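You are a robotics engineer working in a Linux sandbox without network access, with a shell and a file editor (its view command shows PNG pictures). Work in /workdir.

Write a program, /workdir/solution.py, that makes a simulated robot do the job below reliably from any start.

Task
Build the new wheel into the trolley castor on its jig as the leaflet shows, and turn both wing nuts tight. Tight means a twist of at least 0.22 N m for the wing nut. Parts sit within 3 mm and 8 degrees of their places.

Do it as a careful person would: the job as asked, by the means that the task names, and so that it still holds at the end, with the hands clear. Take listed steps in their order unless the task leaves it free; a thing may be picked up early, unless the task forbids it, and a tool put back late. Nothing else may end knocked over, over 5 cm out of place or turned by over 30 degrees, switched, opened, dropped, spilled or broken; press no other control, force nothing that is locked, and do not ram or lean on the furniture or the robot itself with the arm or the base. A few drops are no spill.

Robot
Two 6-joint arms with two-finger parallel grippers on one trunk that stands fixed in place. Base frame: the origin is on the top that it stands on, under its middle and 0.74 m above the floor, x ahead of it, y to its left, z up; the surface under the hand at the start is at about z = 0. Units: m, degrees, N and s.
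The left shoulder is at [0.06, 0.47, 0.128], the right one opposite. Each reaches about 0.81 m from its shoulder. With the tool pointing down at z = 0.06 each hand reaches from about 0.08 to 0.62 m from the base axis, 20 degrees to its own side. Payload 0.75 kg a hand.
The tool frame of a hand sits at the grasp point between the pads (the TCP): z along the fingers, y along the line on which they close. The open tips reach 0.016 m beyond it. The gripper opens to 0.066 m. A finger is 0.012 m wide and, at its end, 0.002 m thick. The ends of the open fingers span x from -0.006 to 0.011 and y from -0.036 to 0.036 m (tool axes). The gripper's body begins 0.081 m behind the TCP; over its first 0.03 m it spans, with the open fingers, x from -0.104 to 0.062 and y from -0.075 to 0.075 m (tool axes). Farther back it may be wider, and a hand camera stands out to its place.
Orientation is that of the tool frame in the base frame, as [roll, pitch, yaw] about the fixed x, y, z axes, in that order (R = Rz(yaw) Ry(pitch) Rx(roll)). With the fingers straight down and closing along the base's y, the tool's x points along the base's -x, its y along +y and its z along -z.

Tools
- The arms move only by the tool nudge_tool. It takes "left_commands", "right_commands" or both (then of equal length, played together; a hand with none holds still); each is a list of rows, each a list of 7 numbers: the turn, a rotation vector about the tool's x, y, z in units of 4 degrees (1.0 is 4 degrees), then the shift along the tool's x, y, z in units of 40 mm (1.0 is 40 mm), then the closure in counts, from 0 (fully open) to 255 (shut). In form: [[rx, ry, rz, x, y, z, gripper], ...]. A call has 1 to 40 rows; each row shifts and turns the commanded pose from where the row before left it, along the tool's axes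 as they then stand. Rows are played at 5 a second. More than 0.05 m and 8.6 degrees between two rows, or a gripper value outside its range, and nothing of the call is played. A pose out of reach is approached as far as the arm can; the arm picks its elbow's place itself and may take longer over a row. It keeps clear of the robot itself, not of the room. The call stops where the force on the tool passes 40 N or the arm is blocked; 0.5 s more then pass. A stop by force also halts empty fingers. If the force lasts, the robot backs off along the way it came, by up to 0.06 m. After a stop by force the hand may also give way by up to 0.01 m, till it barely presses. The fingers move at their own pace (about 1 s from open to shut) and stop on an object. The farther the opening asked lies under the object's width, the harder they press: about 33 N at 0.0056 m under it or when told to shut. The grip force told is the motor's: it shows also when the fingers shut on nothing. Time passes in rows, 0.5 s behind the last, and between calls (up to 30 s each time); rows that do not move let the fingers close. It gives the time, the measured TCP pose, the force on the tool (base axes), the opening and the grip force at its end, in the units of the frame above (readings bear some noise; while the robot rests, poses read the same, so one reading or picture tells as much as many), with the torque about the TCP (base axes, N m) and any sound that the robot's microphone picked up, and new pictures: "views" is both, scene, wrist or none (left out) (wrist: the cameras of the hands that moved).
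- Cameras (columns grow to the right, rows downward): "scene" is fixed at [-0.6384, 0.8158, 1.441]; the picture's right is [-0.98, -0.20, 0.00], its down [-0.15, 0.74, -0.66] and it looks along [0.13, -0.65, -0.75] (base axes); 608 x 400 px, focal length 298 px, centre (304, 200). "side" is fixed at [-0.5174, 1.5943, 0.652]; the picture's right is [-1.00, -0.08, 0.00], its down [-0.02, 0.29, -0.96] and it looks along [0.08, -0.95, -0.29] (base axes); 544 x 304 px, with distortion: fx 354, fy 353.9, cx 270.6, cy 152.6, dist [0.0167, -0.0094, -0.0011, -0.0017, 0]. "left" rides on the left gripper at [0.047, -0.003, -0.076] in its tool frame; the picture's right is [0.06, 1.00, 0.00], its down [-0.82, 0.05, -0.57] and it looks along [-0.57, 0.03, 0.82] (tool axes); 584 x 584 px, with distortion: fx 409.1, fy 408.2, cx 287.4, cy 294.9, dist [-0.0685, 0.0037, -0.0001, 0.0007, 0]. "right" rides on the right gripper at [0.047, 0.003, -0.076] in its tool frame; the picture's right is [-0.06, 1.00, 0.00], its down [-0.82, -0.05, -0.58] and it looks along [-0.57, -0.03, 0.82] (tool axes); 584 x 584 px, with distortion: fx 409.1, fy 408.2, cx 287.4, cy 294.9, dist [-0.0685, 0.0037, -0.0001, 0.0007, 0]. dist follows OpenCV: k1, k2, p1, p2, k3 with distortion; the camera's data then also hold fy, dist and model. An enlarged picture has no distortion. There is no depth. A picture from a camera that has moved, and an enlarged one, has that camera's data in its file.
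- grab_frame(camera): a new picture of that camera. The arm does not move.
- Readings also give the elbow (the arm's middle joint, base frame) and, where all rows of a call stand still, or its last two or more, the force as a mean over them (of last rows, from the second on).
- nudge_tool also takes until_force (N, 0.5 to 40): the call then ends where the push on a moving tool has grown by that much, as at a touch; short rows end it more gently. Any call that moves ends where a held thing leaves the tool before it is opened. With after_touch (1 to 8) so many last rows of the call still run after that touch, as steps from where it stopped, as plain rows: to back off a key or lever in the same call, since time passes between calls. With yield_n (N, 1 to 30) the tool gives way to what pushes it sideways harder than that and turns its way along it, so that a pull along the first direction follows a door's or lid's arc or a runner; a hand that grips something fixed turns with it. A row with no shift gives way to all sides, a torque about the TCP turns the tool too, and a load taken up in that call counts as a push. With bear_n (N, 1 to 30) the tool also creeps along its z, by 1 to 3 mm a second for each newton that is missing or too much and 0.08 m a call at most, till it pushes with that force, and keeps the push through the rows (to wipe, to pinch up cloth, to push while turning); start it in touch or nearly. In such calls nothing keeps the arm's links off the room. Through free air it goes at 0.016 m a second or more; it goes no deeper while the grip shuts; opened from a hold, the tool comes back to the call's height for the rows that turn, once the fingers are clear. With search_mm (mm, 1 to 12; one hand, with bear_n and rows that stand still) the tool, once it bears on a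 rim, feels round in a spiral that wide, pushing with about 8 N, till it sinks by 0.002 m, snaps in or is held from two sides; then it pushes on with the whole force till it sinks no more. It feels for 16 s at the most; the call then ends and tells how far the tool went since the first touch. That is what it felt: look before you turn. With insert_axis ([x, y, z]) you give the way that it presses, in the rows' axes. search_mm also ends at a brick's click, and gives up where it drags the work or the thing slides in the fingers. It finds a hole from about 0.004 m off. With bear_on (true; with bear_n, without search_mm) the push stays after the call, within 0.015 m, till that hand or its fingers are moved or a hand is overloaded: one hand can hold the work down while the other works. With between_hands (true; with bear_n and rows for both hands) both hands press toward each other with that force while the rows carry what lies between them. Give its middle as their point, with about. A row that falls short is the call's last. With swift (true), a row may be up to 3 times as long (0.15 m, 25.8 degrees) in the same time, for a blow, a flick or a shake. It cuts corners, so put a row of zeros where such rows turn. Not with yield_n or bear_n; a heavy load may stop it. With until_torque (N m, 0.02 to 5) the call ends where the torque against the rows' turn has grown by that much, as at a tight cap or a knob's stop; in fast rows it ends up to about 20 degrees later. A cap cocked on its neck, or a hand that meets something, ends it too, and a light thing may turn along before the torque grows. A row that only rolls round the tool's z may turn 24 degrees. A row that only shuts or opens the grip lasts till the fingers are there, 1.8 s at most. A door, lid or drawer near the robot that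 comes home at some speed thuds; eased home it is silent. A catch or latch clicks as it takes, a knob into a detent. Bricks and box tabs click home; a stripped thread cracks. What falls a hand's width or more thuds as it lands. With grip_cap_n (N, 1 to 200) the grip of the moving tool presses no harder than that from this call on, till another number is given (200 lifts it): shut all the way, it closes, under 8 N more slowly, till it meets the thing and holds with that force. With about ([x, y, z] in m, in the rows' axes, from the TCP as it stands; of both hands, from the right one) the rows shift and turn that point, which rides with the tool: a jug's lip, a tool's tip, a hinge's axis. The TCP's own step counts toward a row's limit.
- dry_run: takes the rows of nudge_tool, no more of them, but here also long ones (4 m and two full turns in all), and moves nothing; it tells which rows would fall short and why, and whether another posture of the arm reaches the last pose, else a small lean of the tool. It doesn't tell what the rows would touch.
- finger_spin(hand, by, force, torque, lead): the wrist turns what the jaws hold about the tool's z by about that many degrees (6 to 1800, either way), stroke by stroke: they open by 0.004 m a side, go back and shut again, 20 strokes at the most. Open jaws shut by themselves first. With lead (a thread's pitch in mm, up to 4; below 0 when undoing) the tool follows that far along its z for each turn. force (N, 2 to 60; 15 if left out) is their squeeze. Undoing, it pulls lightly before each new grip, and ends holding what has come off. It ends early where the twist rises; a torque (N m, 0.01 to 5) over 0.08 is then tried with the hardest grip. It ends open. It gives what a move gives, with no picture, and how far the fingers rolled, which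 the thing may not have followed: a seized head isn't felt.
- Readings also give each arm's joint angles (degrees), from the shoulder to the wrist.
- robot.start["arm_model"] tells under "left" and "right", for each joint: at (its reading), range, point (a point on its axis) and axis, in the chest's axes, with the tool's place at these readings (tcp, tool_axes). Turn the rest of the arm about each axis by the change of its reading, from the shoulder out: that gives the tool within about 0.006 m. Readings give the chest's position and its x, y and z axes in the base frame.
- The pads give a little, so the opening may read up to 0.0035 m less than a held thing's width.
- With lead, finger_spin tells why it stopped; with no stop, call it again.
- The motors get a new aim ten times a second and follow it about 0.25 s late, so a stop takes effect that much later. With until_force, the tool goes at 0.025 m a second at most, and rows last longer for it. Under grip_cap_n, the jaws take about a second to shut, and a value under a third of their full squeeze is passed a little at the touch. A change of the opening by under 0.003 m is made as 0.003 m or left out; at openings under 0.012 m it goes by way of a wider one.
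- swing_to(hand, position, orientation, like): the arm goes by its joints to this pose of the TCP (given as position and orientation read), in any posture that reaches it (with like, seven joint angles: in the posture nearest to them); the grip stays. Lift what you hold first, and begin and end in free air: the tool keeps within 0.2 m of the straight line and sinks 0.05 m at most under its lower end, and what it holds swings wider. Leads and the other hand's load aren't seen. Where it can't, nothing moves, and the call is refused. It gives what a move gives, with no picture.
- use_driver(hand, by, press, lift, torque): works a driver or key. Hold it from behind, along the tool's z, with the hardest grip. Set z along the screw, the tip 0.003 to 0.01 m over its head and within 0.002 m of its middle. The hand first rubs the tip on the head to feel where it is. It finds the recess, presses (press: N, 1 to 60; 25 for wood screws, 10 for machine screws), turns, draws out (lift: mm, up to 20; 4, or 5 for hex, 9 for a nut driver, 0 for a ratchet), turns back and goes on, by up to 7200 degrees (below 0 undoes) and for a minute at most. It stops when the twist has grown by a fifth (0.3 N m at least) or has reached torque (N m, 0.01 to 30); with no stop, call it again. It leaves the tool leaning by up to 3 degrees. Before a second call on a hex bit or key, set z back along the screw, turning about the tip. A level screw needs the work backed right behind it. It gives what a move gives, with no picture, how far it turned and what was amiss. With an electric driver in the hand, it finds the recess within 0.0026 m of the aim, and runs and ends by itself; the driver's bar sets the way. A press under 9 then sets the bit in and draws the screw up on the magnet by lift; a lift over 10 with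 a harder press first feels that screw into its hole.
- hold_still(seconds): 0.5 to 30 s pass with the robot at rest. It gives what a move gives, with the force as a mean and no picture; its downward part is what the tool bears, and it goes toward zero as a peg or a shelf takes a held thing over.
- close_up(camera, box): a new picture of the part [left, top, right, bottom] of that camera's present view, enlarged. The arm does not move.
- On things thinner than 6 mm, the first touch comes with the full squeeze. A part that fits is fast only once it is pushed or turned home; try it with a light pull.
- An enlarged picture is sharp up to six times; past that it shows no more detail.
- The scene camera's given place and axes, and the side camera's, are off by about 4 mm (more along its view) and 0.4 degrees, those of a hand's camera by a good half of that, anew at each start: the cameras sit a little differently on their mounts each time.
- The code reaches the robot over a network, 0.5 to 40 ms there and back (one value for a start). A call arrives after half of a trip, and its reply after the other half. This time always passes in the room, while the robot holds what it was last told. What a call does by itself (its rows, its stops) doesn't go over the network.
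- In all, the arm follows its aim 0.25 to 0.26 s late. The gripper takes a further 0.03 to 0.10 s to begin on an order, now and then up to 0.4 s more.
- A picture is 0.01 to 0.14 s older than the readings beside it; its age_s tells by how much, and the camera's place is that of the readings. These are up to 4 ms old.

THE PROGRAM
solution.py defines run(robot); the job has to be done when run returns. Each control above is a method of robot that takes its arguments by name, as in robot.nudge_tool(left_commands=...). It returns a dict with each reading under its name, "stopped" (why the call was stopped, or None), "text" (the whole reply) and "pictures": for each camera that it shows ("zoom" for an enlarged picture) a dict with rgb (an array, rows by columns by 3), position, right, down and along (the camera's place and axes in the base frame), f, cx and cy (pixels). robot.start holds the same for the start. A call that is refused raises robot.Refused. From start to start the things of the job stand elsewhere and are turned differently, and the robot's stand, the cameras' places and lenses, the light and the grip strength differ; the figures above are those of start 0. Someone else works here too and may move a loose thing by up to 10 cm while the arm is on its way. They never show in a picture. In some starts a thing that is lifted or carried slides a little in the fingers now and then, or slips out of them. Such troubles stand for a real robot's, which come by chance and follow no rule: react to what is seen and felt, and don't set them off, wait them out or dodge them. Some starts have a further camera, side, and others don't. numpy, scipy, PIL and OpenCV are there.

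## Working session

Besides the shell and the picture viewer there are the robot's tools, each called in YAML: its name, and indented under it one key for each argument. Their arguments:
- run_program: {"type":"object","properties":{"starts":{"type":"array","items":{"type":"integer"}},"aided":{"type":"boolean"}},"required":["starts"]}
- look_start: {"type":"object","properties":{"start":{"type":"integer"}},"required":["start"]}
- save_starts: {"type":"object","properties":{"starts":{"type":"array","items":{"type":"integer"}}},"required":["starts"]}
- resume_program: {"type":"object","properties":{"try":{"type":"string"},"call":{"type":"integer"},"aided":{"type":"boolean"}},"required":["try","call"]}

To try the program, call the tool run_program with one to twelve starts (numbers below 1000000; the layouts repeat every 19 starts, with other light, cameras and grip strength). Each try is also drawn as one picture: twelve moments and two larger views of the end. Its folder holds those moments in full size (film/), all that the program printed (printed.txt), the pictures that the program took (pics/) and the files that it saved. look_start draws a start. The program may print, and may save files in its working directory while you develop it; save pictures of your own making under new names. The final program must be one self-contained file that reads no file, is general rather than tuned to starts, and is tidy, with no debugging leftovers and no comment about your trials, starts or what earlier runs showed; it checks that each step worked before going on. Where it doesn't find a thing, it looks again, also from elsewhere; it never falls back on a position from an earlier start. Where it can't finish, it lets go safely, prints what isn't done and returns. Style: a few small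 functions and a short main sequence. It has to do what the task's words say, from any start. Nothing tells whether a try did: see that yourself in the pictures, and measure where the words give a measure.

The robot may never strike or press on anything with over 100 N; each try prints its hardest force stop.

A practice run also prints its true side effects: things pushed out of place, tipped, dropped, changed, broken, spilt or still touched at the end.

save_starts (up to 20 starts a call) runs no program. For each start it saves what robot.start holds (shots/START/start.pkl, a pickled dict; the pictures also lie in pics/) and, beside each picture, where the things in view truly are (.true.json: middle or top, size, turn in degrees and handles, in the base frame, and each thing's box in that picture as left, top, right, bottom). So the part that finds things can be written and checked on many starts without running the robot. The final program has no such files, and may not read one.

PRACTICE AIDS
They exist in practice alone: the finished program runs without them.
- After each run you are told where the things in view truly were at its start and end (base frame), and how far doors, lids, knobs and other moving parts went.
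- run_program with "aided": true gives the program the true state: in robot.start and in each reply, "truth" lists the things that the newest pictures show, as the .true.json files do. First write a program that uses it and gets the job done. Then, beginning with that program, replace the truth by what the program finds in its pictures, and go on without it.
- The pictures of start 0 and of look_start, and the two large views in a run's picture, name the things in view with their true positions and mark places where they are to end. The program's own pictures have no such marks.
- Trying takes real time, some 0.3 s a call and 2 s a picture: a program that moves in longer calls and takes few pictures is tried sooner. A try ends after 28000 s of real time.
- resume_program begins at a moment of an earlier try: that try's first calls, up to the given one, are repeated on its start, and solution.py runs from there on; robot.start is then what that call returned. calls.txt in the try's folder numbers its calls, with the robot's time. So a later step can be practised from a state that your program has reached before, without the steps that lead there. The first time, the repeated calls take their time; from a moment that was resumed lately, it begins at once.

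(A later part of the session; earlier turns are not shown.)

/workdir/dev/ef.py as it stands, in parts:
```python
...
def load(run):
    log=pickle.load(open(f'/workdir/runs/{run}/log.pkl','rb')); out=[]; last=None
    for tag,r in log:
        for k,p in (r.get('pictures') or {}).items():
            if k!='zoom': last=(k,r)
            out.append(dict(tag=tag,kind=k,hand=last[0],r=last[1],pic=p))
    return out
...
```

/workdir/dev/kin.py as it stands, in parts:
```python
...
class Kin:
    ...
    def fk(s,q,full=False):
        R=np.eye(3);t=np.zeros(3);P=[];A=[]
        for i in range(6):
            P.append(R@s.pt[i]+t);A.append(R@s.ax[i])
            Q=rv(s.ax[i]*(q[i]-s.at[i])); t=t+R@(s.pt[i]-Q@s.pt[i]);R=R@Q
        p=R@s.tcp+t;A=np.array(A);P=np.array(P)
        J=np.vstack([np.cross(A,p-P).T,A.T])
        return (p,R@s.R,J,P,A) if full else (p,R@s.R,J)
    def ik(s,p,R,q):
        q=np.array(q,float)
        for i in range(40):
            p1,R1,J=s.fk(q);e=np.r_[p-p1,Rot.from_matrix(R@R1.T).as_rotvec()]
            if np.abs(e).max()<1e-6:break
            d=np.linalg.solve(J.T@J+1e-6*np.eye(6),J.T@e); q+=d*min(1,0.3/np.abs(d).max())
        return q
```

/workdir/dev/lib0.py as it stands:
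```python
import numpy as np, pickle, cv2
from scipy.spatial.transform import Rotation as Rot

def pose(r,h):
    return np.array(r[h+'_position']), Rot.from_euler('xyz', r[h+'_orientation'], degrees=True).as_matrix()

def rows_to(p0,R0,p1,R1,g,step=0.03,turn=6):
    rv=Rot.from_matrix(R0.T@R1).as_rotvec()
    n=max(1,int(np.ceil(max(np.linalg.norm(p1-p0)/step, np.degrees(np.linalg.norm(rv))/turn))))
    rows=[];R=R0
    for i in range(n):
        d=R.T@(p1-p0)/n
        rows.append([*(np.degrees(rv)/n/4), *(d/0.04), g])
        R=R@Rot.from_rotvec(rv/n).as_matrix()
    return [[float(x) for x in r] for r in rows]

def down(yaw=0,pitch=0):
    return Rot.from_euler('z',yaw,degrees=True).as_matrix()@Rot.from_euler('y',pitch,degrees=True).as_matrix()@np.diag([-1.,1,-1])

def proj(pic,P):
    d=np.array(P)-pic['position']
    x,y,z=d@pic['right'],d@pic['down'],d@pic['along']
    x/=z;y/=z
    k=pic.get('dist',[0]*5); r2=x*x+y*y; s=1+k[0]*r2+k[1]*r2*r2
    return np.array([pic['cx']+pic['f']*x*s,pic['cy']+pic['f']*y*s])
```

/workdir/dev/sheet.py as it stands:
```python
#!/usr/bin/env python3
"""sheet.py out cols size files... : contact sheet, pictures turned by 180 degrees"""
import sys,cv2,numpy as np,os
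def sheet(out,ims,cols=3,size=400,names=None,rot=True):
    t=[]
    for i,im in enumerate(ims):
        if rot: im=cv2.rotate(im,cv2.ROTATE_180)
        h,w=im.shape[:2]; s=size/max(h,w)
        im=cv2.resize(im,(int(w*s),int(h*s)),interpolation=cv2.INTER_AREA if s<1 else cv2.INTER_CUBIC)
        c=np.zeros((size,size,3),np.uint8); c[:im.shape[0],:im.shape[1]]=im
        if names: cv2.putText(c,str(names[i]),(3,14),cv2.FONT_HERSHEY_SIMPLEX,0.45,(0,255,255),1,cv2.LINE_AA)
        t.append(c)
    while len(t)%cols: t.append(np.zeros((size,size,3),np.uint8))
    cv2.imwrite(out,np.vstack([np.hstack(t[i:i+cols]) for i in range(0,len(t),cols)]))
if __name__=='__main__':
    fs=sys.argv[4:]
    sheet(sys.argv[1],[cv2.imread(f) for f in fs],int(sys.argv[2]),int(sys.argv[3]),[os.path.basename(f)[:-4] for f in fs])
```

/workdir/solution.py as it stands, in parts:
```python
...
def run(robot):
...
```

```bash
cd /workdir; mkdir -p src
cat > src/10_base.py <<'EOF'
import cv2
import numpy as np
from scipy.spatial.transform import Rotation

MM = 0.001
X, Y, UP = np.eye(3)
DOWN = np.diag([-1.0, 1.0, -1.0])


# ---------------------------------------------------------------- geometry

def turn(vector):
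    """Rotation matrix of a rotation vector."""
    return cv2.Rodrigues(np.asarray(vector, float))[0]


def turn_of(matrix):
    """Rotation vector of a rotation matrix."""
    return Rotation.from_matrix(matrix).as_rotvec()


def about(axis, degrees):
    return turn(np.radians(degrees) * axis)


def unit(v):
    return v / np.maximum(np.linalg.norm(v, axis=-1, keepdims=True), 1e-12)


def norm(v):
    return float(np.linalg.norm(v))


def heading(v):
    return float(np.degrees(np.arctan2(v[1], v[0])))


def wrap(degrees, period=360.0):
    return (degrees + period / 2) % period - period / 2


def align(a, b):
    """The least rotation that takes direction a to direction b."""
    axis = np.cross(a, b)
    return turn(unit(axis) * np.arctan2(norm(axis), a @ b))


class Pose:
    """A rigid transform; called with points, it carries them along."""

    def __init__(self, R=np.eye(3), t=(0, 0, 0)):
        self.R, self.t = np.array(R, float), np.array(t, float)

    def __call__(self, points):
        return np.asarray(points) @ self.R.T + self.t

    def __matmul__(self, other):
        return Pose(self.R @ other.R, self(other.t))

    def inverse(self):
        return Pose(self.R.T, -self.t @ self.R)

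    def moved(self, shift):
        return Pose(self.R, self.t + shift)

    def nudged(self, step):
        return Pose(turn(step[3:]) @ self.R, self.t + step[:3])

    def step_to(self, other):
        return np.r_[other.t - self.t, turn_of(other.R @ self.R.T)]

    @property
    def axis(self):
        return self.R[:, 2]

    @property
    def yaw(self):
        return heading(self.R[:, 0])

    @property
    def tilt(self):
        return float(np.degrees(np.arccos(np.clip(self.R[2, 2], -1, 1))))


def flat_pose(position, yaw=0.0):
    return Pose(about(UP, yaw), position)


def squared_up(matrix):
    u, _, v = np.linalg.svd(np.array(matrix, float))
    return u @ v


EOF
cat > src/20_view.py <<'EOF'
# ---------------------------------------------------------------- pictures

# Two convex bodies that cover a finger and its carriage (mm, tool axes, y from the pad outward).
FINGER_BODIES = (
    [(9.5, 0, 15.7), (-0.9, 0, 15.7), (9.5, 2, 15.7), (-25, 6, -50), (22, 30, -50), (22, 1, -50)],
    [(32, 2, -50), (32, 50, -50), (20, 2, -62), (20, 50, -62), (0, 3, -50)])


class View:
    """A picture, freed of distortion, and the pose of its camera."""

    def __init__(self, picture, camera):
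        rgb = picture["rgb"]
        self.camera = camera
        self.focal = np.array([picture["f"], picture.get("fy", picture["f"])])
        self.centre = np.array([picture["cx"], picture["cy"]], float)
        if "dist" in picture:
            K = np.array([[self.focal[0], 0, self.centre[0]], [0, self.focal[1], self.centre[1]], [0, 0, 1]])
            rgb = cv2.undistort(rgb, K, np.array(picture["dist"], float))
        self.rgb = cv2.GaussianBlur(rgb.astype(np.float32), (0, 0), 0.8)
        self.tone = np.sqrt(self.rgb / max(np.percentile(self.rgb, 80), 40) + 0.03)
        self.free = np.zeros(rgb.shape[:2], np.uint8)
        self.free[3:-3, 3:-3] = 1

    def pixels(self, points):
        local = (np.asarray(points) - self.camera.t) @ self.camera.R
        return local[..., :2] / np.maximum(local[..., 2:], 0.005) * self.focal + self.centre

    def rays(self, pixels):
        flat = (np.asarray(pixels, float) - self.centre) / self.focal
        return np.concatenate([flat, np.ones(flat.shape[:-1] + (1,))], -1) @ self.camera.R.T

    def on_plane(self, pixels, z):
        rays = self.rays(pixels)
        return self.camera.t + rays * (z - self.camera.t[2]) / np.minimum(rays[..., 2:], -1e-3)

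    def scale(self, point):
        """Pixels per metre at a point."""
        return self.focal[0] / max((point - self.camera.t) @ self.camera.axis, 0.02)

    def hide(self, points, margin=1.0 * MM):
        """Leave out what the convex body round these points covers."""
        hull = cv2.convexHull(np.clip(self.pixels(points), -2e4, 2e4).round().astype(np.int32))
        cv2.fillConvexPoly(self.free, hull, 0)
        cv2.polylines(self.free, [hull], True, 0, int(2 * margin * self.scale(points[0])) + 2)

    def hide_fingers(self, tool, opening):
        for side in (-1, 1):
            for body in FINGER_BODIES:
                self.hide(tool((np.array(body) * MM + [0, opening / 2, 0]) * [1, side, 1]))

    def sample(self, image, pixels):
        pixels = np.asarray(pixels, np.float32)
        return cv2.remap(image, pixels[..., 0], pixels[..., 1], cv2.INTER_LINEAR)

    def shows(self, points):
        return self.sample(self.free, self.pixels(points).reshape(-1, 1, 2))[:, 0] > 0

    def tint(self, a, b):
        """Per pixel, by how much colour channel a outweighs channel b."""
        return (self.rgb[..., a] - self.rgb[..., b]) / (self.rgb[..., a] + self.rgb[..., b] + 12)


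def plan_grid(centre, half, step):
    """Points of a level square round a centre: rows go along x, columns along y."""
    ticks = np.arange(-round(half / step), round(half / step) + 1) * step
    return np.stack(np.meshgrid(ticks, ticks, [0.0], indexing="ij"), -1)[:, :, 0] + centre


# ---------------------------------------------------------------- outlines and their fit
# An outline is a function of the eye's place in a thing's own frame. It returns the edges seen
# from there as rows of point and tangent, in mm.

def line(a, b, count=None):
    a, b = np.array(a, float), np.array(b, float)
    count = count or max(3, round(norm(b - a) / 3))
    points = a + (b - a) * (np.arange(count)[:, None] + 0.5) / count
    return np.hstack([points, np.tile(unit(b - a), (count, 1))])


def circle(radius, z, x=0.0, count=None, facing=None, span=360.0):
    """A level circle, or that arc of it which faces a direction."""
    count = count or int(np.clip(radius * 4, 20, 72) * span / 360)
    angles = np.radians((np.arange(count) + 0.5) / count * span - span / 2 + (0 if facing is None else heading(facing)))
    c, s, zero = np.cos(angles), np.sin(angles), np.zeros(count)
    return np.stack([x + radius * c, radius * s, z + zero, -s, c, zero], 1)


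def flanks(radius, low, high, eye, x=0.0, count=6):
    """The two lines along which an upright cylinder's wall turns out of sight."""
    to_eye = eye[:2] - [x, 0]
    spread = np.degrees(np.arccos(min(radius / norm(to_eye), 0.9)))
    feet = [radius * about(UP, heading(to_eye) + side * spread)[:, 0] + [x, 0, 0] for side in (-1, 1)]
    return np.vstack([line(foot + low * UP, foot + high * UP, count) for foot in feet])


def slab(corners, low, high, eye):
    """The level part of the silhouette of an upright prism; its corners go anticlockwise."""
    edges = []
    for a, b in zip(corners, np.roll(corners, -1, 0)):
        faces_eye = (b[1] - a[1]) * (eye[0] - a[0]) - (b[0] - a[0]) * (eye[1] - a[1]) > 0
        z = low if faces_eye else high
        edges.append(line([*a, z], [*b, z])[1:-1])
    return np.vstack(edges)


def rectangle(x0, x1, half_width):
    return np.array([(x0, -half_width), (x1, -half_width), (x1, half_width), (x0, half_width)], float)


def edge_offsets(view, pixels, normals, reach, image=None):
    """Along each normal: where the best edge lies, and how strong it is.

    With an image of one channel, only edges count at which that channel falls along the normal.
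    """
    steps = np.arange(-np.ceil(reach) - 2, np.ceil(reach) + 2.1, 0.5)
    scan = pixels[:, None] + steps[:, None] * normals[:, None]
    across = normals[:, None, ::-1] * [1.2, -1.2]
    profile = sum(view.sample(view.tone if image is None else image, scan + k * across) for k in (-1, 0, 1)) / 3
    slope = profile[:, :-4] - profile[:, 4:]
    if image is None:
        slope = np.linalg.norm(slope, axis=2)
    before, middle, after = slope[:, :-2], slope[:, 1:-1], slope[:, 2:]
    steps = steps[3:-3]
    peaks = (middle >= before) & (middle > after) & (view.sample(view.free, scan[:, 3:-3]) > 0)
    merit = np.where(peaks, np.sqrt(np.maximum(middle, 0)) * (1 - 0.6 * (steps / (reach + 1)) ** 2), 0)
    best = np.arange(len(pixels)), merit.argmax(1)
    bend = np.minimum(before[best] - 2 * middle[best] + after[best], -1e-6)
    return steps[best[1]] + 0.25 * (before[best] - after[best]) / bend, middle[best] * (merit[best] > 0)


def match_edges(view, outline, pose, reach, image=None):
    """The outline's points in sight, their normals in the picture, and the edges found there."""
    edges = outline(pose.inverse()(view.camera.t) / MM) * MM
    edges = edges[view.shows(pose(edges[:, :3]))]
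    if len(edges) == 0:
        return np.zeros((0, 3)), np.zeros((0, 2)), np.zeros((0, 2)), np.zeros(0), np.zeros(0)
    pixels = view.pixels(pose(edges[:, :3]))
    normals = unit(view.pixels(pose(edges[:, :3] + 0.1 * edges[:, 3:])) - pixels)[:, ::-1] * [-1, 1]
    offsets, strength = edge_offsets(view, pixels, normals, reach, image)
    return edges[:, :3], normals, pixels + offsets[:, None] * normals, offsets, strength


def fit(views, outline, pose, reaches, doubt, images=None):
    """Move a pose till its outline lies on the edges that the views show.

    reaches: how far to look for edges in each round (mm). doubt: how far off the given pose may
    be, as three shifts (mm) and three turns (degrees). The result also carries `support`, the
    share of the outline in sight that lies on an edge, and `seen`, the number of such points.
    """
    first, prior = pose, np.diag(1 / (np.array(doubt) * ([MM] * 3 + [np.pi / 180] * 3)) ** 2)
    for reach in reaches:
        spans = [max(reach * MM * view.scale(pose.t), 1.5) for view in views]
        matches = [match_edges(view, outline, pose, span, images and images[i])
                   for i, (view, span) in enumerate(zip(views, spans))]
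        for _ in range(4):
            hessian, gradient = prior.copy(), prior @ pose.step_to(first)
            for view, span, (points, normals, found, _, strength) in zip(views, spans, matches):
                placed = pose(points)
                miss = ((found - view.pixels(placed)) * normals).sum(1)
                by_shift = np.stack([((view.pixels(placed + 1e-5 * axis) - view.pixels(placed)) * normals).sum(1)
                                     for axis in np.eye(3)], 1) / 1e-5
                jacobian = np.hstack([by_shift, np.cross(placed - pose.t, by_shift)])
                width = max(span / 3, 0.5)
                weight = np.clip(strength / 0.06 - 0.3, 0, 1) / (1 + (miss / width) ** 2) / (2 * width) ** 2
                hessian += jacobian.T @ (weight[:, None] * jacobian)
                gradient += jacobian.T @ (weight * miss)
            pose = pose.nudged(np.linalg.solve(hessian, gradient))
    hits = []
    for i, view in enumerate(views):
        near = max(0.2 * MM * view.scale(pose.t), 0.8)
        _, _, _, offsets, strength = match_edges(view, outline, pose, 2 * near, images and images[i])
        hits += list((np.abs(offsets) < near) & (strength > 0.03))
    pose.seen, pose.support = int(np.sum(hits)), float(np.sum(hits) / max(len(hits), 12))
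    pose.information = hessian - prior
    return pose


EOF
cat > src/30_jig.py <<'EOF'
# ---------------------------------------------------------------- the jig

AXLE, STUD, TIP = -60.0, 10.0, 82.0


def jig_base(eye):
    return slab(rectangle(-109.7, 109.7, 49.7), 0.3, 12.0, eye)


def jig_outline(eye):
    edges = [jig_base(eye), circle(3, TIP, AXLE), circle(3, TIP, STUD)]
    edges.append(line((-69, -17.8, 22.2 if eye[1] < -18 else 24), (-20, -17.8, 22.2 if eye[1] < -18 else 24)))
    edges.append(line((-69, 17.8, 22.2 if eye[1] > 18 else 24), (-20, 17.8, 22.2 if eye[1] > 18 else 24)))
    if np.hypot(eye[0] - AXLE, eye[1]) > 40:
        edges.append(flanks(3.87, 40, 64, eye, AXLE))
    return np.vstack(edges)


def blueness(view):
    return np.clip(view.tint(2, 0), 0.0, 0.25) * 3


def jig_guess(view):
    """Where a blue slab of the jig's size lies best in the view."""
    step = 4 * MM
    grid = plan_grid(np.array([0.25, view.camera.t[1], 12 * MM]), 0.32, step)
    pixels = view.pixels(grid)
    blue = view.sample(view.free * ((view.tint(2, 0) > 0.17) * 2 - 1).astype(np.float32), pixels)
    spots = plan_grid(np.zeros(3), 0.14, step) / MM
    best = (0, None)
    for yaw in range(0, 180, 4):
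        x, y, _ = np.abs(spots @ about(UP, yaw)).transpose(2, 0, 1)
        beyond = np.maximum(x - 110, y - 50)
        pattern = (beyond < -2) * ((y > 22) | (x > 85)) * 1.0 - 0.7 * (beyond > 4) * (beyond < 20)
        score = cv2.filter2D(blue, -1, (pattern - 0 * pattern.mean()).astype(np.float32), borderType=cv2.BORDER_CONSTANT)
        at = np.unravel_index(score.argmax(), score.shape)
        if score[at] > best[0]:
            best = (score[at], flat_pose(grid[at] * [1, 1, 0], yaw))
    return best[1]


def fit_jig(views, pose, rough=True):
    if rough:
        pose = fit(views[:1], jig_base, pose, (14, 9, 5, 2.5), (20, 20, 10, 5, 5, 10), [blueness(views[0])])
    return fit(views, jig_outline, pose, (2.5, 1.5, 0.8, 0.5), (8, 8, 5, 3, 3, 3))


EOF
cat > dev/build.sh <<'EOF'
#!/bin/bash
cd /workdir; cat src/[0-8]*.py > dev/core.py
EOF
chmod +x dev/build.sh; dev/build.sh
cat > dev/dv.py <<'EOF'
import sys,pickle; sys.path.insert(0,'/workdir/dev')
from core import *
from sheet import sheet
np.set_printoptions(suppress=True,linewidth=200)
def cam_of(p): return Pose(squared_up(np.stack([p['right'],p['down'],p['along']],1)),p['position'])
def tool_of(r,h): return Pose(Rotation.from_euler('xyz',r[h+'_orientation'],degrees=True).as_matrix(),r[h+'_position'])
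def show(view,outline=None,pose=None,im=None,col=(0,255,0),gam=1.0,s=1):
    if im is None:
        im=(255*(np.clip(view.rgb[...,::-1],0,255)/255)**gam).astype(np.uint8).copy()
        im[(cv2.morphologyEx(view.free,cv2.MORPH_GRADIENT,np.ones((2,2)))>0)]=(255,0,255)
        if s!=1: im=cv2.resize(im,None,fx=s,fy=s,interpolation=cv2.INTER_CUBIC)
    if outline is not None and pose is not None:
        e=outline(pose.inverse()(view.camera.t)/MM)*MM
        for q in view.pixels(pose(e[:,:3])):
            if np.all(np.abs(q)<3000): cv2.circle(im,tuple(int(round(((x+0.5)*s-0.5)*16)) for x in q),14,col,-1,cv2.LINE_AA,4)
    return im
EOF
cat > dev/t8.py <<'EOF'
from dv import *
import ef,time
out={};ims=[];names=[]
for run in('005_start2','005_start9','005_start13'):
    A=ef.load(run); T=[t for t in A[0]['r']['truth'] if t['name']=='castor fork'][0]
    true=flat_pose([*T['centre'][:2],0],T['yaw'])
    for i,v in enumerate(a for a in A if a['tag']=='jig'):
        h=v['hand'];view=View(v['pic'],cam_of(v['pic']));tool=tool_of(v['r'],h);view.hide_fingers(tool,0.066)
        g=jig_guess(view)
        c=[fit_jig([view],flat_pose(g.t,g.yaw+k)) for k in(0,180)];c.sort(key=lambda p:-p.support);p=c[0]
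        out.setdefault((run,h),[]).append(dict(r={k:x for k,x in v['r'].items() if k!='pictures'},cam=true@p.inverse()@view.camera,readcam=view.camera,support=p.support,true=true,info=p.information,jig=p))
        D=true@p.inverse(); t2=D@tool
        if run=='005_start2' : print(h,np.round(v['r'][h+'_joint angles']),'rot',np.degrees(turn_of(D.R)).round(1),'tcp',((t2.t-tool.t)/MM).round(1),round(p.support,2),round(c[1].support,2))
        if p.support<0.75 or i%8==0: ims.append(show(view,jig_outline,p));names.append(f'{run[4:]} {i} {p.support:.2f}')
pickle.dump(out,open('/workdir/dev/calib.pkl','wb'))
print(len(ims));sheet('/workdir/pics/a.png',ims[:18],6,260,names)
EOF
cd dev; time python3 t8.py
```

```text
left [75. 20.  0. 76. -0. 85. 74.] rot [-1.4  2.   3.4] tcp [-2.4 -1.   2.6] 0.88 0.68
left [73. 19.  0. 82. -1. 80. 23.] rot [-1.8  1.6  3.6] tcp [-0.7 -5.   1.7] 0.9 0.63
left [ 70.  18.   0.  80.  -0.  83. -30.] rot [-2.1  1.3  3.5] tcp [-3.2 -8.9  1.1] 0.92 0.69
left [ 68.  21.   0.  74.  -0.  85. -82.] rot [-2.3  1.5  3.2] tcp [-7.  -9.2  1.5] 0.86 0.6
left [72. 20.  0. 81. -1. 80. 22.] rot [-1.8  1.6  3.6] tcp [-0.8 -5.2  2. ] 0.92 0.62
left [ 74.  25.   0.  68.  -0.  88. 124.] rot [-1.4  2.1  3.3] tcp [-5.1  0.8  0.8] 0.92 0.69
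left [73. 19.  0. 82. -0. 80. 22.] rot [-1.8  1.6  3.6] tcp [-0.8 -5.1  2. ] 0.9 0.63
left [ 83.  -6.   0. 116. -18.  50.  42.] rot [-2.1  2.2  3.5] tcp [-4.9 -2.2  3.7] 0.61 0.61
left [72. 18.  0. 82. -0. 80. 22.] rot [-1.8  1.6  3.6] tcp [-0.8 -5.3  2.1] 0.93 0.63
left [ 69.  35.   0.  51.   4. 108.  20.] rot [-1.6  0.9  3. ] tcp [-0.3 -4.7 -0.3] 0.93 0.67
left [72. 20.  0. 81. -0. 81. 22.] rot [-1.7  1.6  3.6] tcp [-0.6 -5.3  1.7] 0.92 0.63
left [58. 12.  0. 92. 20. 75.  3.] rot [-1.5  1.2  4. ] tcp [ 1.5 -5.6  2.9] 0.95 0.71
left [72. 18.  0. 82. -0. 80. 22.] rot [-1.7  1.6  3.6] tcp [-0.6 -5.2  2. ] 0.92 0.63
left [ 85.  28.   0.  66. -17.  97.  34.] rot [-3.2 -3.7  2.8] tcp [-18.1  -0.1  -6.6] 0.51 0.51
left [72. 20.  0. 81. -1. 80. 23.] rot [-1.8  1.6  3.6] tcp [-0.5 -5.2  1.8] 0.92 0.63
left [74. 14.  0. 78. -1. 90. 24.] rot [-1.8  1.6  3.3] tcp [-1.4 -4.9  2. ] 0.95 0.69
right [76. 33.  0. 55. -0. 92. 76.] rot [ 1.  -2.4  0.7] tcp [ 0.6  5.2 -0.3] 0.84 0.69
right [74. 31.  0. 63. -0. 87. 24.] rot [ 0.7 -2.4  0.9] tcp [-0.4  5.6 -2.9] 0.9 0.66
right [ 72.  30.   0.  62.  -0.  90. -28.] rot [ 0.3 -2.6  0.8] tcp [-2.8  5.2 -2.9] 0.93 0.68
right [ 70.  33.   0.  54.  -0.  92. -80.] rot [-0.1 -2.6  0.5] tcp [-3.6  3.4 -2.2] 0.92 0.65
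right [74. 31.  0. 63. -0. 87. 24.] rot [ 0.7 -2.4  0.9] tcp [-0.5  5.9 -2.9] 0.9 0.66
right [ 76.  40.   0.  43.  -0.  97. 125.] rot [ 0.5 -2.6  0.4] tcp [ 1.2  3.4 -1.7] 0.95 0.65
right [74. 31.  0. 63. -0. 87. 24.] rot [ 0.7 -2.4  0.9] tcp [-0.3  5.9 -2.7] 0.9 0.65
right [ 84.   4.   0. 104. -18.  53.  43.] rot [1.5 1.  1.3] tcp [-2.3 -5.1 11.8] 0.48 0.4
right [74. 29.  0. 64. -1. 87. 24.] rot [ 0.7 -2.4  0.8] tcp [-0.4  6.  -3. ] 0.92 0.65
right [ 72.  55.   0.  14.   5. 122.  23.] rot [ 0.7 -2.5 -0.3] tcp [-2.7  5.  -4.7] 0.95 0.64
right [74. 31.  0. 64.  0. 86. 24.] rot [ 0.7 -2.4  0.9] tcp [-0.6  5.6 -3.1] 0.9 0.66
right [62. 22.  0. 79. 20. 77.  8.] rot [-0.5 -2.6  0.8] tcp [-1.6  5.3 -4.9] 0.93 0.69
right [74. 29.  0. 65.  0. 86. 24.] rot [ 0.7 -2.4  0.9] tcp [-0.5  5.5 -2.8] 0.92 0.67
right [ 86.  45.   0.  38. -17. 109.  31.] rot [  -3.2   -1.5 -179.5] tcp [117.5 -17.3   8.1] 0.63 0.61
right [74. 31.  0. 64. -0. 86. 25.] rot [ 0.7 -2.4  0.9] tcp [-0.6  5.9 -2.8] 0.9 0.63
right [75. 26.  0. 61. -0. 95. 26.] rot [ 0.6 -2.5  0.5] tcp [ 0.3  5.9 -3.2] 0.94 0.71
22
real	0m12.993s
user	0m12.844s
sys	0m0.444s
```

View /workdir/pics/a.png

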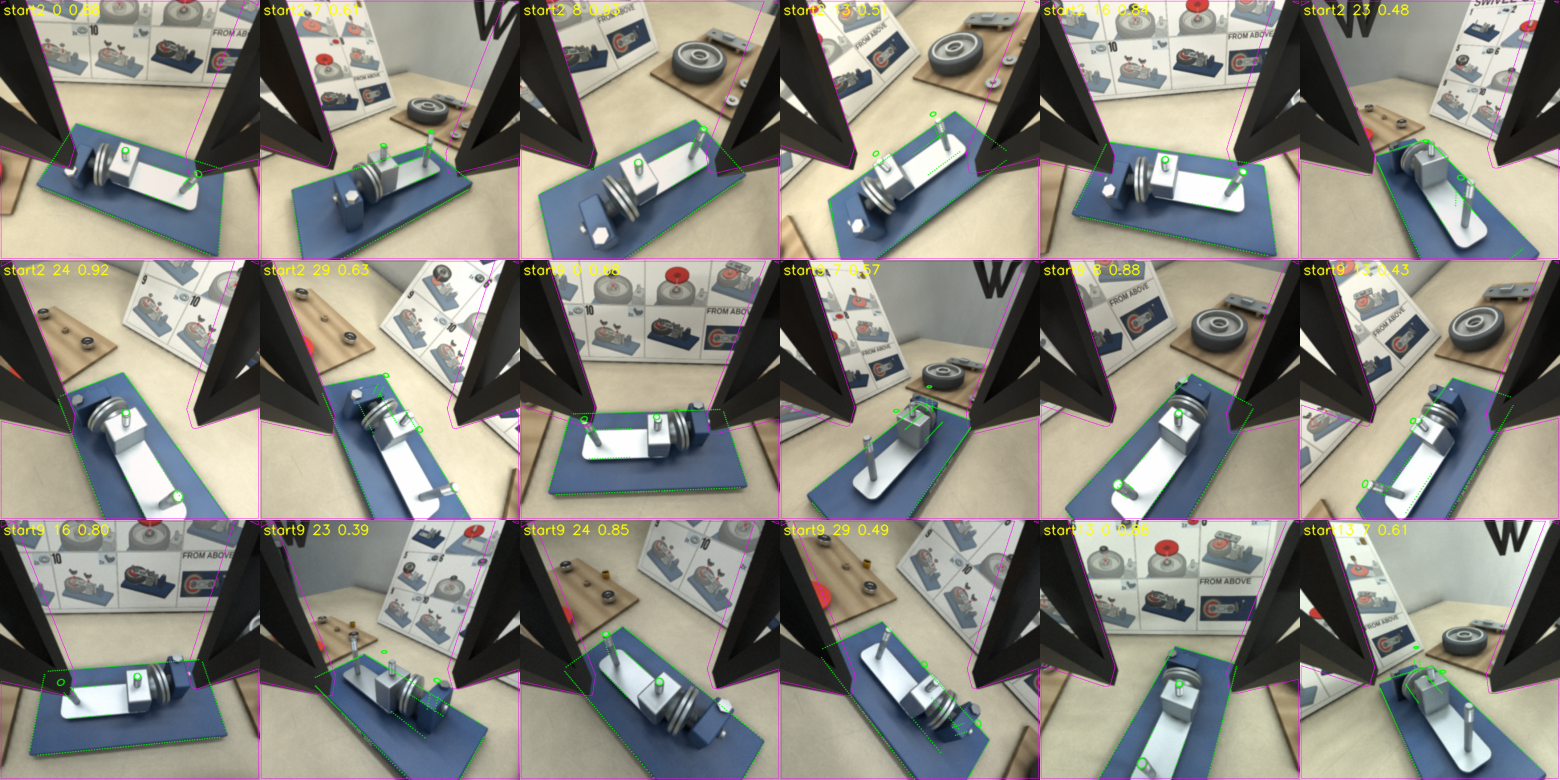

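```bash
cd /workdir/dev; cat > t9.py <<'EOF'
from dv import *
from kin import Kin
from scipy.optimize import least_squares
D=pickle.load(open('calib.pkl','rb'))
NOM={'left':(np.array([0.048,-0.004,-0.0758]),Rotation.from_euler('xyz',[-35.08,0,86.57],degrees=True).as_matrix()),'right':(np.array([0.047,0.003,-0.076]),Rotation.from_euler('xyz',[-35.08,0,93.47],degrees=True).as_matrix())}
FO=[[-2.92,3.15,-1.26],[-0.96,1.41,1.13],[1.66,1.22,-3.28],[-2.75,0.21,1.8],[1.14,1.75,-5.06],[-0.44,-1.22,-1.64]]
def torque(k,q):
    p,R,J,P,A=k.fk(q,True); g=np.array([0,0,-9.81])
    ms=[(1.0,(P[1]+P[2])/2,2),(1.2,(P[2]+P[4])/2,3),(0.9,P[4]+0.45*(p-P[4]),5)]
    return np.array([sum(m*np.cross(c-P[j],g)@A[j] for m,c,n in ms if n>j) for j in range(6)])
for mode in('off','off+sag','off+sag+base'):
  print(mode)
  for n,((run,h),L) in enumerate(D.items()):
    s=int(run.split('start')[1]);st=pickle.load(open(f'../shots/{s}/start.pkl','rb'));k=Kin(st,h)
    L=[l for l in L if l['support']>0.84]
    Q=[k.ik(tool_of(l['r'],h).t,tool_of(l['r'],h).R,np.radians(l['r'][h+'_joint angles'])[k.use]) for l in L];TQ=[torque(k,q) for q in Q]
    def f(x,show=False):
        o=[]
        for l,q,tq in zip(L,Q,TQ):
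            p,R,J=k.fk(q+np.radians(x[:6]+x[6:12]*tq))
            B=Pose(turn(np.radians([x[21],x[22],0])));sh=k.pt[0]
            tool=Pose(B.R@R,B.R@(p-sh)+sh+[0,0,x[23]*MM])
            cam=tool@Pose(turn(np.radians(x[15:18]))@NOM[h][1],NOM[h][0]+(FO[n]+x[12:15])*MM)
            jig=cam@l['readcam'].inverse()@l['jig']
            e=l['true'].nudged(np.r_[x[18:20]*MM,0,0,0,np.radians(x[20])]).step_to(jig);o+=list(e[:3]/MM)+list(np.degrees(e[3:])*2)
        if show: return np.array(o).reshape(-1,6)
        return np.r_[o,x[:6]*0.05,x[6:12]*(0.2 if 'sag' in mode else 100),x[12:15]*[0.1,0.1,1],x[15:18]*0.8,x[18:21]*0.7,x[21:24]*(0.3 if 'base' in mode else 100)]
    x=least_squares(f,np.zeros(24)).x;e=f(x,True)
    print(s,h[0],len(L),'rms',e.std(0).round(2),'off',x[:6].round(2),'sag',x[7:11].round(2),'cam',x[12:15].round(2),x[15:18].round(2),x[21:].round(1))
EOF
python3 t9.py
```

```text
off
2 l 14 rms [0.23 0.25 0.48 0.13 0.22 0.08] off [-0.19 -0.21  0.26  2.38 -1.33  2.29] sag [ 0. -0.  0. -0.] cam [-0.82 -0.42 -0.03] [-0.3  -0.11 -0.  ] [ 0.  0. -0.]
2 r 14 rms [0.29 0.27 0.65 0.23 0.28 0.09] off [ 1.19  0.17 -0.03 -2.47 -1.13  0.68] sag [-0. -0. -0. -0.] cam [-0.86 -0.54  0.46] [-0.3  -0.05  0.01] [ 0.  0. -0.]
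9 l 13 rms [0.19 0.15 0.21 0.17 0.23 0.08] off [ 1.21  0.21 -0.14 -2.33 -1.28 -0.  ] sag [-0. -0. -0. -0.] cam [-1.16  0.03  0.3 ] [0.06 0.12 0.  ] [-0.  0. -0.]
9 r 12 rms [0.1  0.2  0.18 0.14 0.2  0.12] off [-0.81  0.02  0.01  1.72  0.74 -3.07] sag [ 0. -0.  0. -0.] cam [-1.07 -0.29 -0.13] [-0.08  0.09 -0.01] [-0. -0.  0.]
13 l 14 rms [0.54 0.29 0.53 0.19 0.21 0.22] off [ 1.94  1.41 -1.28 -6.2   0.47 -0.02] sag [ 0. -0. -0. -0.] cam [-1.22 -0.68  0.34] [-0.35 -0.07  0.01] [ 0. -0.  0.]
13 r 14 rms [0.22 0.24 0.26 0.21 0.21 0.08] off [ 0.17  0.56 -0.97 -1.39  2.08  4.14] sag [-0.  0. -0.  0.] cam [-1.57 -0.47 -0.09] [-0.22  0.06  0.02] [0. 0. 0.]
off+sag
2 l 14 rms [0.21 0.23 0.4  0.18 0.18 0.09] off [-0.17 -1.07 -0.46  2.36 -1.4   2.32] sag [ 0.08  0.22  0.56 -0.21] cam [-0.88 -0.34  0.18] [-0.27 -0.08 -0.  ] [-0.  0. -0.]
2 r 14 rms [0.29 0.26 0.54 0.27 0.29 0.09] off [ 1.13  0.97  3.5  -2.39 -1.15  0.52] sag [-0.08 -0.8  -0.22  1.13] cam [-0.73 -0.35  0.34] [-0.24 -0.08  0.01] [-0. -0. -0.]
9 l 13 rms [0.16 0.14 0.17 0.2  0.24 0.07] off [ 1.19  0.46  1.52 -2.3  -1.33 -0.05] sag [-0.03 -0.37 -0.13  0.25] cam [-1.19 -0.06  0.21] [0.04 0.11 0.  ] [-0.  0. -0.]
9 r 12 rms [0.1  0.18 0.17 0.12 0.19 0.13] off [-0.81 -0.36 -0.25  1.71  0.71 -3.05] sag [ 0.03  0.08  0.28 -0.09] cam [-1.12 -0.32  0.  ] [-0.09  0.11 -0.01] [-0. -0.  0.]
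13 l 14 rms [0.39 0.29 0.49 0.23 0.28 0.22] off [ 1.91  2.01  1.35 -6.16  0.45 -0.12] sag [-0.05 -0.63 -0.72  0.48] cam [-1.15 -0.75 -0.17] [-0.37 -0.08  0.01] [ 0. -0.  0.]
13 r 14 rms [0.21 0.24 0.24 0.18 0.21 0.08] off [ 0.15  0.77 -1.47 -1.37  2.26  4.07] sag [-0.    0.05 -0.37  0.57] cam [-1.36 -0.5  -0.  ] [-0.22  0.04  0.02] [0. 0. 0.]
off+sag+base
2 l 14 rms [0.22 0.22 0.38 0.18 0.16 0.09] off [-0.13 -1.78 -0.57  2.27 -1.3   2.3 ] sag [ 0.09  0.25  0.39 -0.21] cam [-0.8  -0.38  0.13] [-0.29 -0.1  -0.  ] [ 0.5  0.3 -0.8]
2 r 14 rms [0.28 0.24 0.54 0.26 0.25 0.08] off [ 1.12  0.32  3.52 -2.37 -0.96  0.53] sag [-0.08 -0.82 -0.27  1.28] cam [-0.73 -0.34  0.24] [-0.24 -0.08  0.01] [-0.4  0.1 -1.7]
9 l 13 rms [0.14 0.15 0.16 0.2  0.2  0.08] off [ 1.23 -0.38  1.28 -2.39 -1.26 -0.06] sag [-0.01 -0.3  -0.3   0.11] cam [-1.13 -0.11  0.17] [0.02 0.09 0.  ] [ 0.5  0.3 -0.7]
9 r 12 rms [0.1  0.19 0.17 0.11 0.18 0.12] off [-0.83 -0.85  0.18  1.76  0.7  -3.  ] sag [ 0.03  0.    0.16 -0.08] cam [-1.1  -0.36  0.  ] [-0.11  0.09 -0.01] [-0.4  0.1 -0.1]
13 l 14 rms [0.39 0.27 0.43 0.17 0.2  0.2 ] off [ 1.84  0.47  3.06 -6.    0.27  0.08] sag [-0.07 -0.94 -1.28  0.34] cam [-0.95 -0.33 -0.1 ] [-0.24 -0.17  0.  ] [1.7 0.2 1.6]
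13 r 14 rms [0.2  0.22 0.23 0.17 0.21 0.1 ] off [ 0.25  0.23 -1.41 -1.56  2.13  4.07] sag [ 0.    0.07 -0.4   0.31] cam [-1.28 -0.39  0.03] [-0.18  0.01  0.02] [-0.3  0.4  0.5]
```

```bash
cd /workdir
cat dev/lib0.py dev/kin.py > solution.py; cat >> solution.py <<'EOF'
def run(robot):
    r=robot.start; rng=np.random.default_rng(2); log=[]
    for h,s in(('left',1),('right',-1)):
        k=Kin(robot.start,h)
        def meas():
            return k.ik(*pose(r,h),np.radians(r[h+'_joint angles'])[k.use])
        for P in([0.28,s*0.02,0.12],[0.25,s*0.28,0.08]):
            r=robot.nudge_tool(**{h+'_commands':rows_to(*pose(r,h),np.array(P),down(-s*40,0),0)},views='none')
            for i in range(45):
                q=meas(); d=np.radians(rng.normal(0,1,6)*rng.choice([0.25,0.6,1.2]))*[0.6,1,1,0.5,0.7,0.5]
                if i%9==8: d*=0
                if i==0:q0=q
                d-=0.15*(q-q0)*(i%9!=8)
                p0,R0,_=k.fk(q);p1,R1,_=k.fk(q+d)
                n=1 if i%2 else 3
                rows=rows_to(p0,R0,p1,R1,0,step=np.linalg.norm(p1-p0)/n*1.001+1e-6)
                r=robot.nudge_tool(**{h+'_commands':rows},views='none')
                log.append((h,P,d,meas()-q,k.fk(q)[2].T@np.r_[r[h+'_contact_force'],r[h+'_wrist_torque']]))
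    pickle.dump(log,open('log.pkl','wb'))
EOF
```

```text
(no output)
```

run_program:
  starts: [2,28]

```text
start 2: the program ran to its end; ended at 169 s after 184 calls; force stops 0; side effects: none; picture: runs/006_start2/film.png
truly, at the start (base frame, m): castor fork middle [0.21, 0.028, 0.041], turned 77.0 degrees; thread guard middle [0.178, 0.308, 0.019], turned 96.0 degrees; thread guard middle [0.188, 0.219, 0.019], turned 96.0 degrees; ball bearing middle [0.266, 0.338, 0.02], turned 96.0 degrees; ball bearing middle [0.279, 0.208, 0.02], turned 96.0 degrees; brass spacer middle [0.245, 0.384, 0.007], turned -179.0 degrees; new trolley wheel middle [0.31, -0.191, 0.027], turned 96.0 degrees; fork side plate middle [0.318, -0.311, 0.026], turned 6.0 degrees; wing nut middle [0.153, -0.356, 0.01], turned 120.0 degrees; wheel board middle [0.286, -0.248, 0.01], turned -84.0 degrees; castor leaflet middle [0.486, 0.029, 0.133], turned -86.0 degrees; hub parts board middle [0.228, 0.268, 0.01], turned -84.0 degrees
truly, at the end (base frame, m): castor fork middle [0.21, 0.028, 0.041], turned 77.0 degrees; thread guard middle [0.178, 0.308, 0.019], turned 96.0 degrees; thread guard middle [0.188, 0.219, 0.019], turned 96.0 degrees; ball bearing middle [0.266, 0.338, 0.02], turned 96.0 degrees; ball bearing middle [0.279, 0.208, 0.02], turned 96.0 degrees; brass spacer middle [0.245, 0.384, 0.007], turned -179.0 degrees; new trolley wheel middle [0.31, -0.191, 0.027], turned 96.0 degrees; fork side plate middle [0.318, -0.311, 0.026], turned 6.0 degrees; flat washer middle [0.217, -0.16, 0.017], turned 96.0 degrees; flat washer middle [0.222, -0.215, 0.017], turned 96.0 degrees; wing nut middle [0.135, -0.304, 0.01], turned 35.0 degrees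; wing nut middle [0.153, -0.356, 0.01], turned 120.0 degrees; hub parts board middle [0.228, 0.268, 0.01], turned -84.0 degrees; wheel board middle [0.286, -0.248, 0.01], turned -84.0 degrees; castor leaflet middle [0.486, 0.029, 0.133], turned -86.0 degrees

start 28: the program ran to its end; ended at 177 s after 184 calls; force stops 0; side effects: none; picture: runs/006_start28/film.png
truly, at the start (base frame, m): castor fork middle [0.228, -0.007, 0.041], turned -86.0 degrees; thread guard middle [0.189, 0.271, 0.019], turned 95.0 degrees; thread guard middle [0.197, 0.182, 0.019], turned 95.0 degrees; ball bearing middle [0.288, 0.17, 0.02], turned 95.0 degrees; brass spacer middle [0.321, 0.23, 0.014], turned -168.0 degrees; new trolley wheel middle [0.309, -0.217, 0.027], turned 94.0 degrees; fork side plate middle [0.312, -0.337, 0.026], turned 4.0 degrees; castor leaflet middle [0.485, 0.01, 0.133], turned -89.0 degrees; wheel board middle [0.283, -0.274, 0.01], turned -86.0 degrees; hub parts board middle [0.238, 0.23, 0.01], turned -85.0 degrees
truly, at the end (base frame, m): castor fork middle [0.228, -0.007, 0.041], turned -86.0 degrees; thread guard middle [0.189, 0.271, 0.019], turned 95.0 degrees; thread guard middle [0.197, 0.182, 0.019], turned 95.0 degrees; ball bearing middle [0.288, 0.17, 0.02], turned 95.0 degrees; brass spacer middle [0.321, 0.23, 0.014], turned -168.0 degrees; new trolley wheel middle [0.309, -0.217, 0.027], turned 94.0 degrees; fork side plate middle [0.312, -0.337, 0.026], turned 4.0 degrees; flat washer middle [0.216, -0.183, 0.017], turned 94.0 degrees; flat washer middle [0.22, -0.238, 0.017], turned 94.0 degrees; wing nut middle [0.196, -0.267, 0.013], turned 152.0 degrees; wheel board middle [0.283, -0.274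, 0.01], turned -86.0 degrees; hub parts board middle [0.238, 0.23, 0.01], turned -85.0 degrees; castor leaflet middle [0.485, 0.01, 0.133], turned -89.0 degrees
```

```bash
cd /workdir/dev; python3 -c "import matplotlib" ; cat > t10.py <<'EOF'
from dv import *
im=np.full((8*130,1500,3),255,np.uint8);row=0
for run in('006_start2','006_start28'):
    L=pickle.load(open(f'../runs/{run}/log.pkl','rb'))
    for b in range(4):
        B=L[45*b:45*b+45];d=np.degrees([l[2] for l in B]);m=np.degrees([l[3] for l in B]);tau=np.array([l[4] for l in B])
        e=np.cumsum(d-m,0);e-=e.mean(0);o=[]
        for j in range(6):
            up=m[:,j]>0.15;dn=m[:,j]<-0.15
            o.append(f'{(e[up,j].mean()-e[dn,j].mean())/2:.2f}({np.r_[e[up,j]-e[up,j].mean(),e[dn,j]-e[dn,j].mean()].std():.2f}) k{np.polyfit(e[:,j],tau[:,j],1)[0]:.2f}/{np.corrcoef(e[:,j],tau[:,j])[0,1]:.2f}')
            x0,y0=125+250*j,65+130*row
            cv2.line(im,(x0-120,y0),(x0+120,y0),(200,200,200));cv2.line(im,(x0,y0-60),(x0,y0+60),(200,200,200))
            for i,(a,c) in enumerate(zip(m[:,j],e[:,j])): cv2.circle(im,(int(x0+np.clip(a*70,-120,120)),int(y0-c*60)),2,(0,0,255) if i%2 else (255,0,0),-1)
        print(run[4:],B[0][0][0],' | '.join(o));row+=1
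cv2.imwrite('../pics/a.png',im)
EOF
python3 t10.py
```

```text
start2 l 0.09(0.09) k0.14/0.08 | 0.90(0.10) k-0.22/-0.16 | 0.26(0.31) k-2.96/-0.70 | 0.10(0.12) k-0.14/-0.23 | 0.02(0.23) k-1.02/-0.22 | 0.03(0.17) k0.02/0.11
start2 l 0.13(0.17) k-0.23/-0.28 | 0.39(0.14) k-0.87/-0.55 | 0.43(0.11) k-2.77/-0.90 | 0.09(0.17) k-0.04/-0.08 | 0.11(0.11) k-1.87/-0.44 | -0.06(0.21) k-0.03/-0.18
start2 r 0.09(0.07) k-0.12/-0.06 | 0.84(0.16) k-0.32/-0.30 | 0.14(0.38) k-1.72/-0.50 | 0.06(0.14) k-0.21/-0.29 | 0.05(0.21) k-0.81/-0.21 | 0.05(0.15) k-0.04/-0.28
start2 r 0.11(0.12) k-0.20/-0.22 | 0.53(0.14) k-0.37/-0.40 | 0.31(0.13) k-2.84/-0.88 | 0.18(0.17) k-0.11/-0.23 | 0.13(0.16) k-0.44/-0.14 | 0.04(0.25) k-0.03/-0.23
start28 l 0.09(0.07) k0.38/0.19 | 0.73(0.04) k-0.40/-0.33 | 0.26(0.19) k-2.72/-0.61 | 0.08(0.12) k-0.23/-0.28 | -0.01(0.21) k-0.44/-0.10 | 0.08(0.13) k-0.03/-0.20
start28 l 0.07(0.11) k-0.31/-0.24 | 0.44(0.13) k-0.72/-0.59 | 0.32(0.15) k-2.35/-0.77 | 0.06(0.15) k-0.14/-0.22 | 0.21(0.14) k-0.71/-0.31 | 0.01(0.20) k-0.03/-0.27
start28 r 0.07(0.07) k-0.10/-0.06 | 0.73(0.21) k-0.29/-0.25 | 0.18(0.32) k-2.04/-0.53 | 0.13(0.13) k-0.17/-0.29 | 0.03(0.21) k-1.07/-0.26 | 0.10(0.17) k0.00/0.04
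start28 r 0.06(0.15) k-0.02/-0.02 | 0.43(0.17) k-0.50/-0.46 | 0.26(0.10) k-3.39/-0.84 | 0.11(0.18) k-0.26/-0.39 | 0.07(0.17) k-0.39/-0.14 | -0.04(0.22) k0.00/0.01Traceback (most recent call last):
  File "<string>", line 1, in <module>
    import matplotlib
ModuleNotFoundError: No module named 'matplotlib'
```

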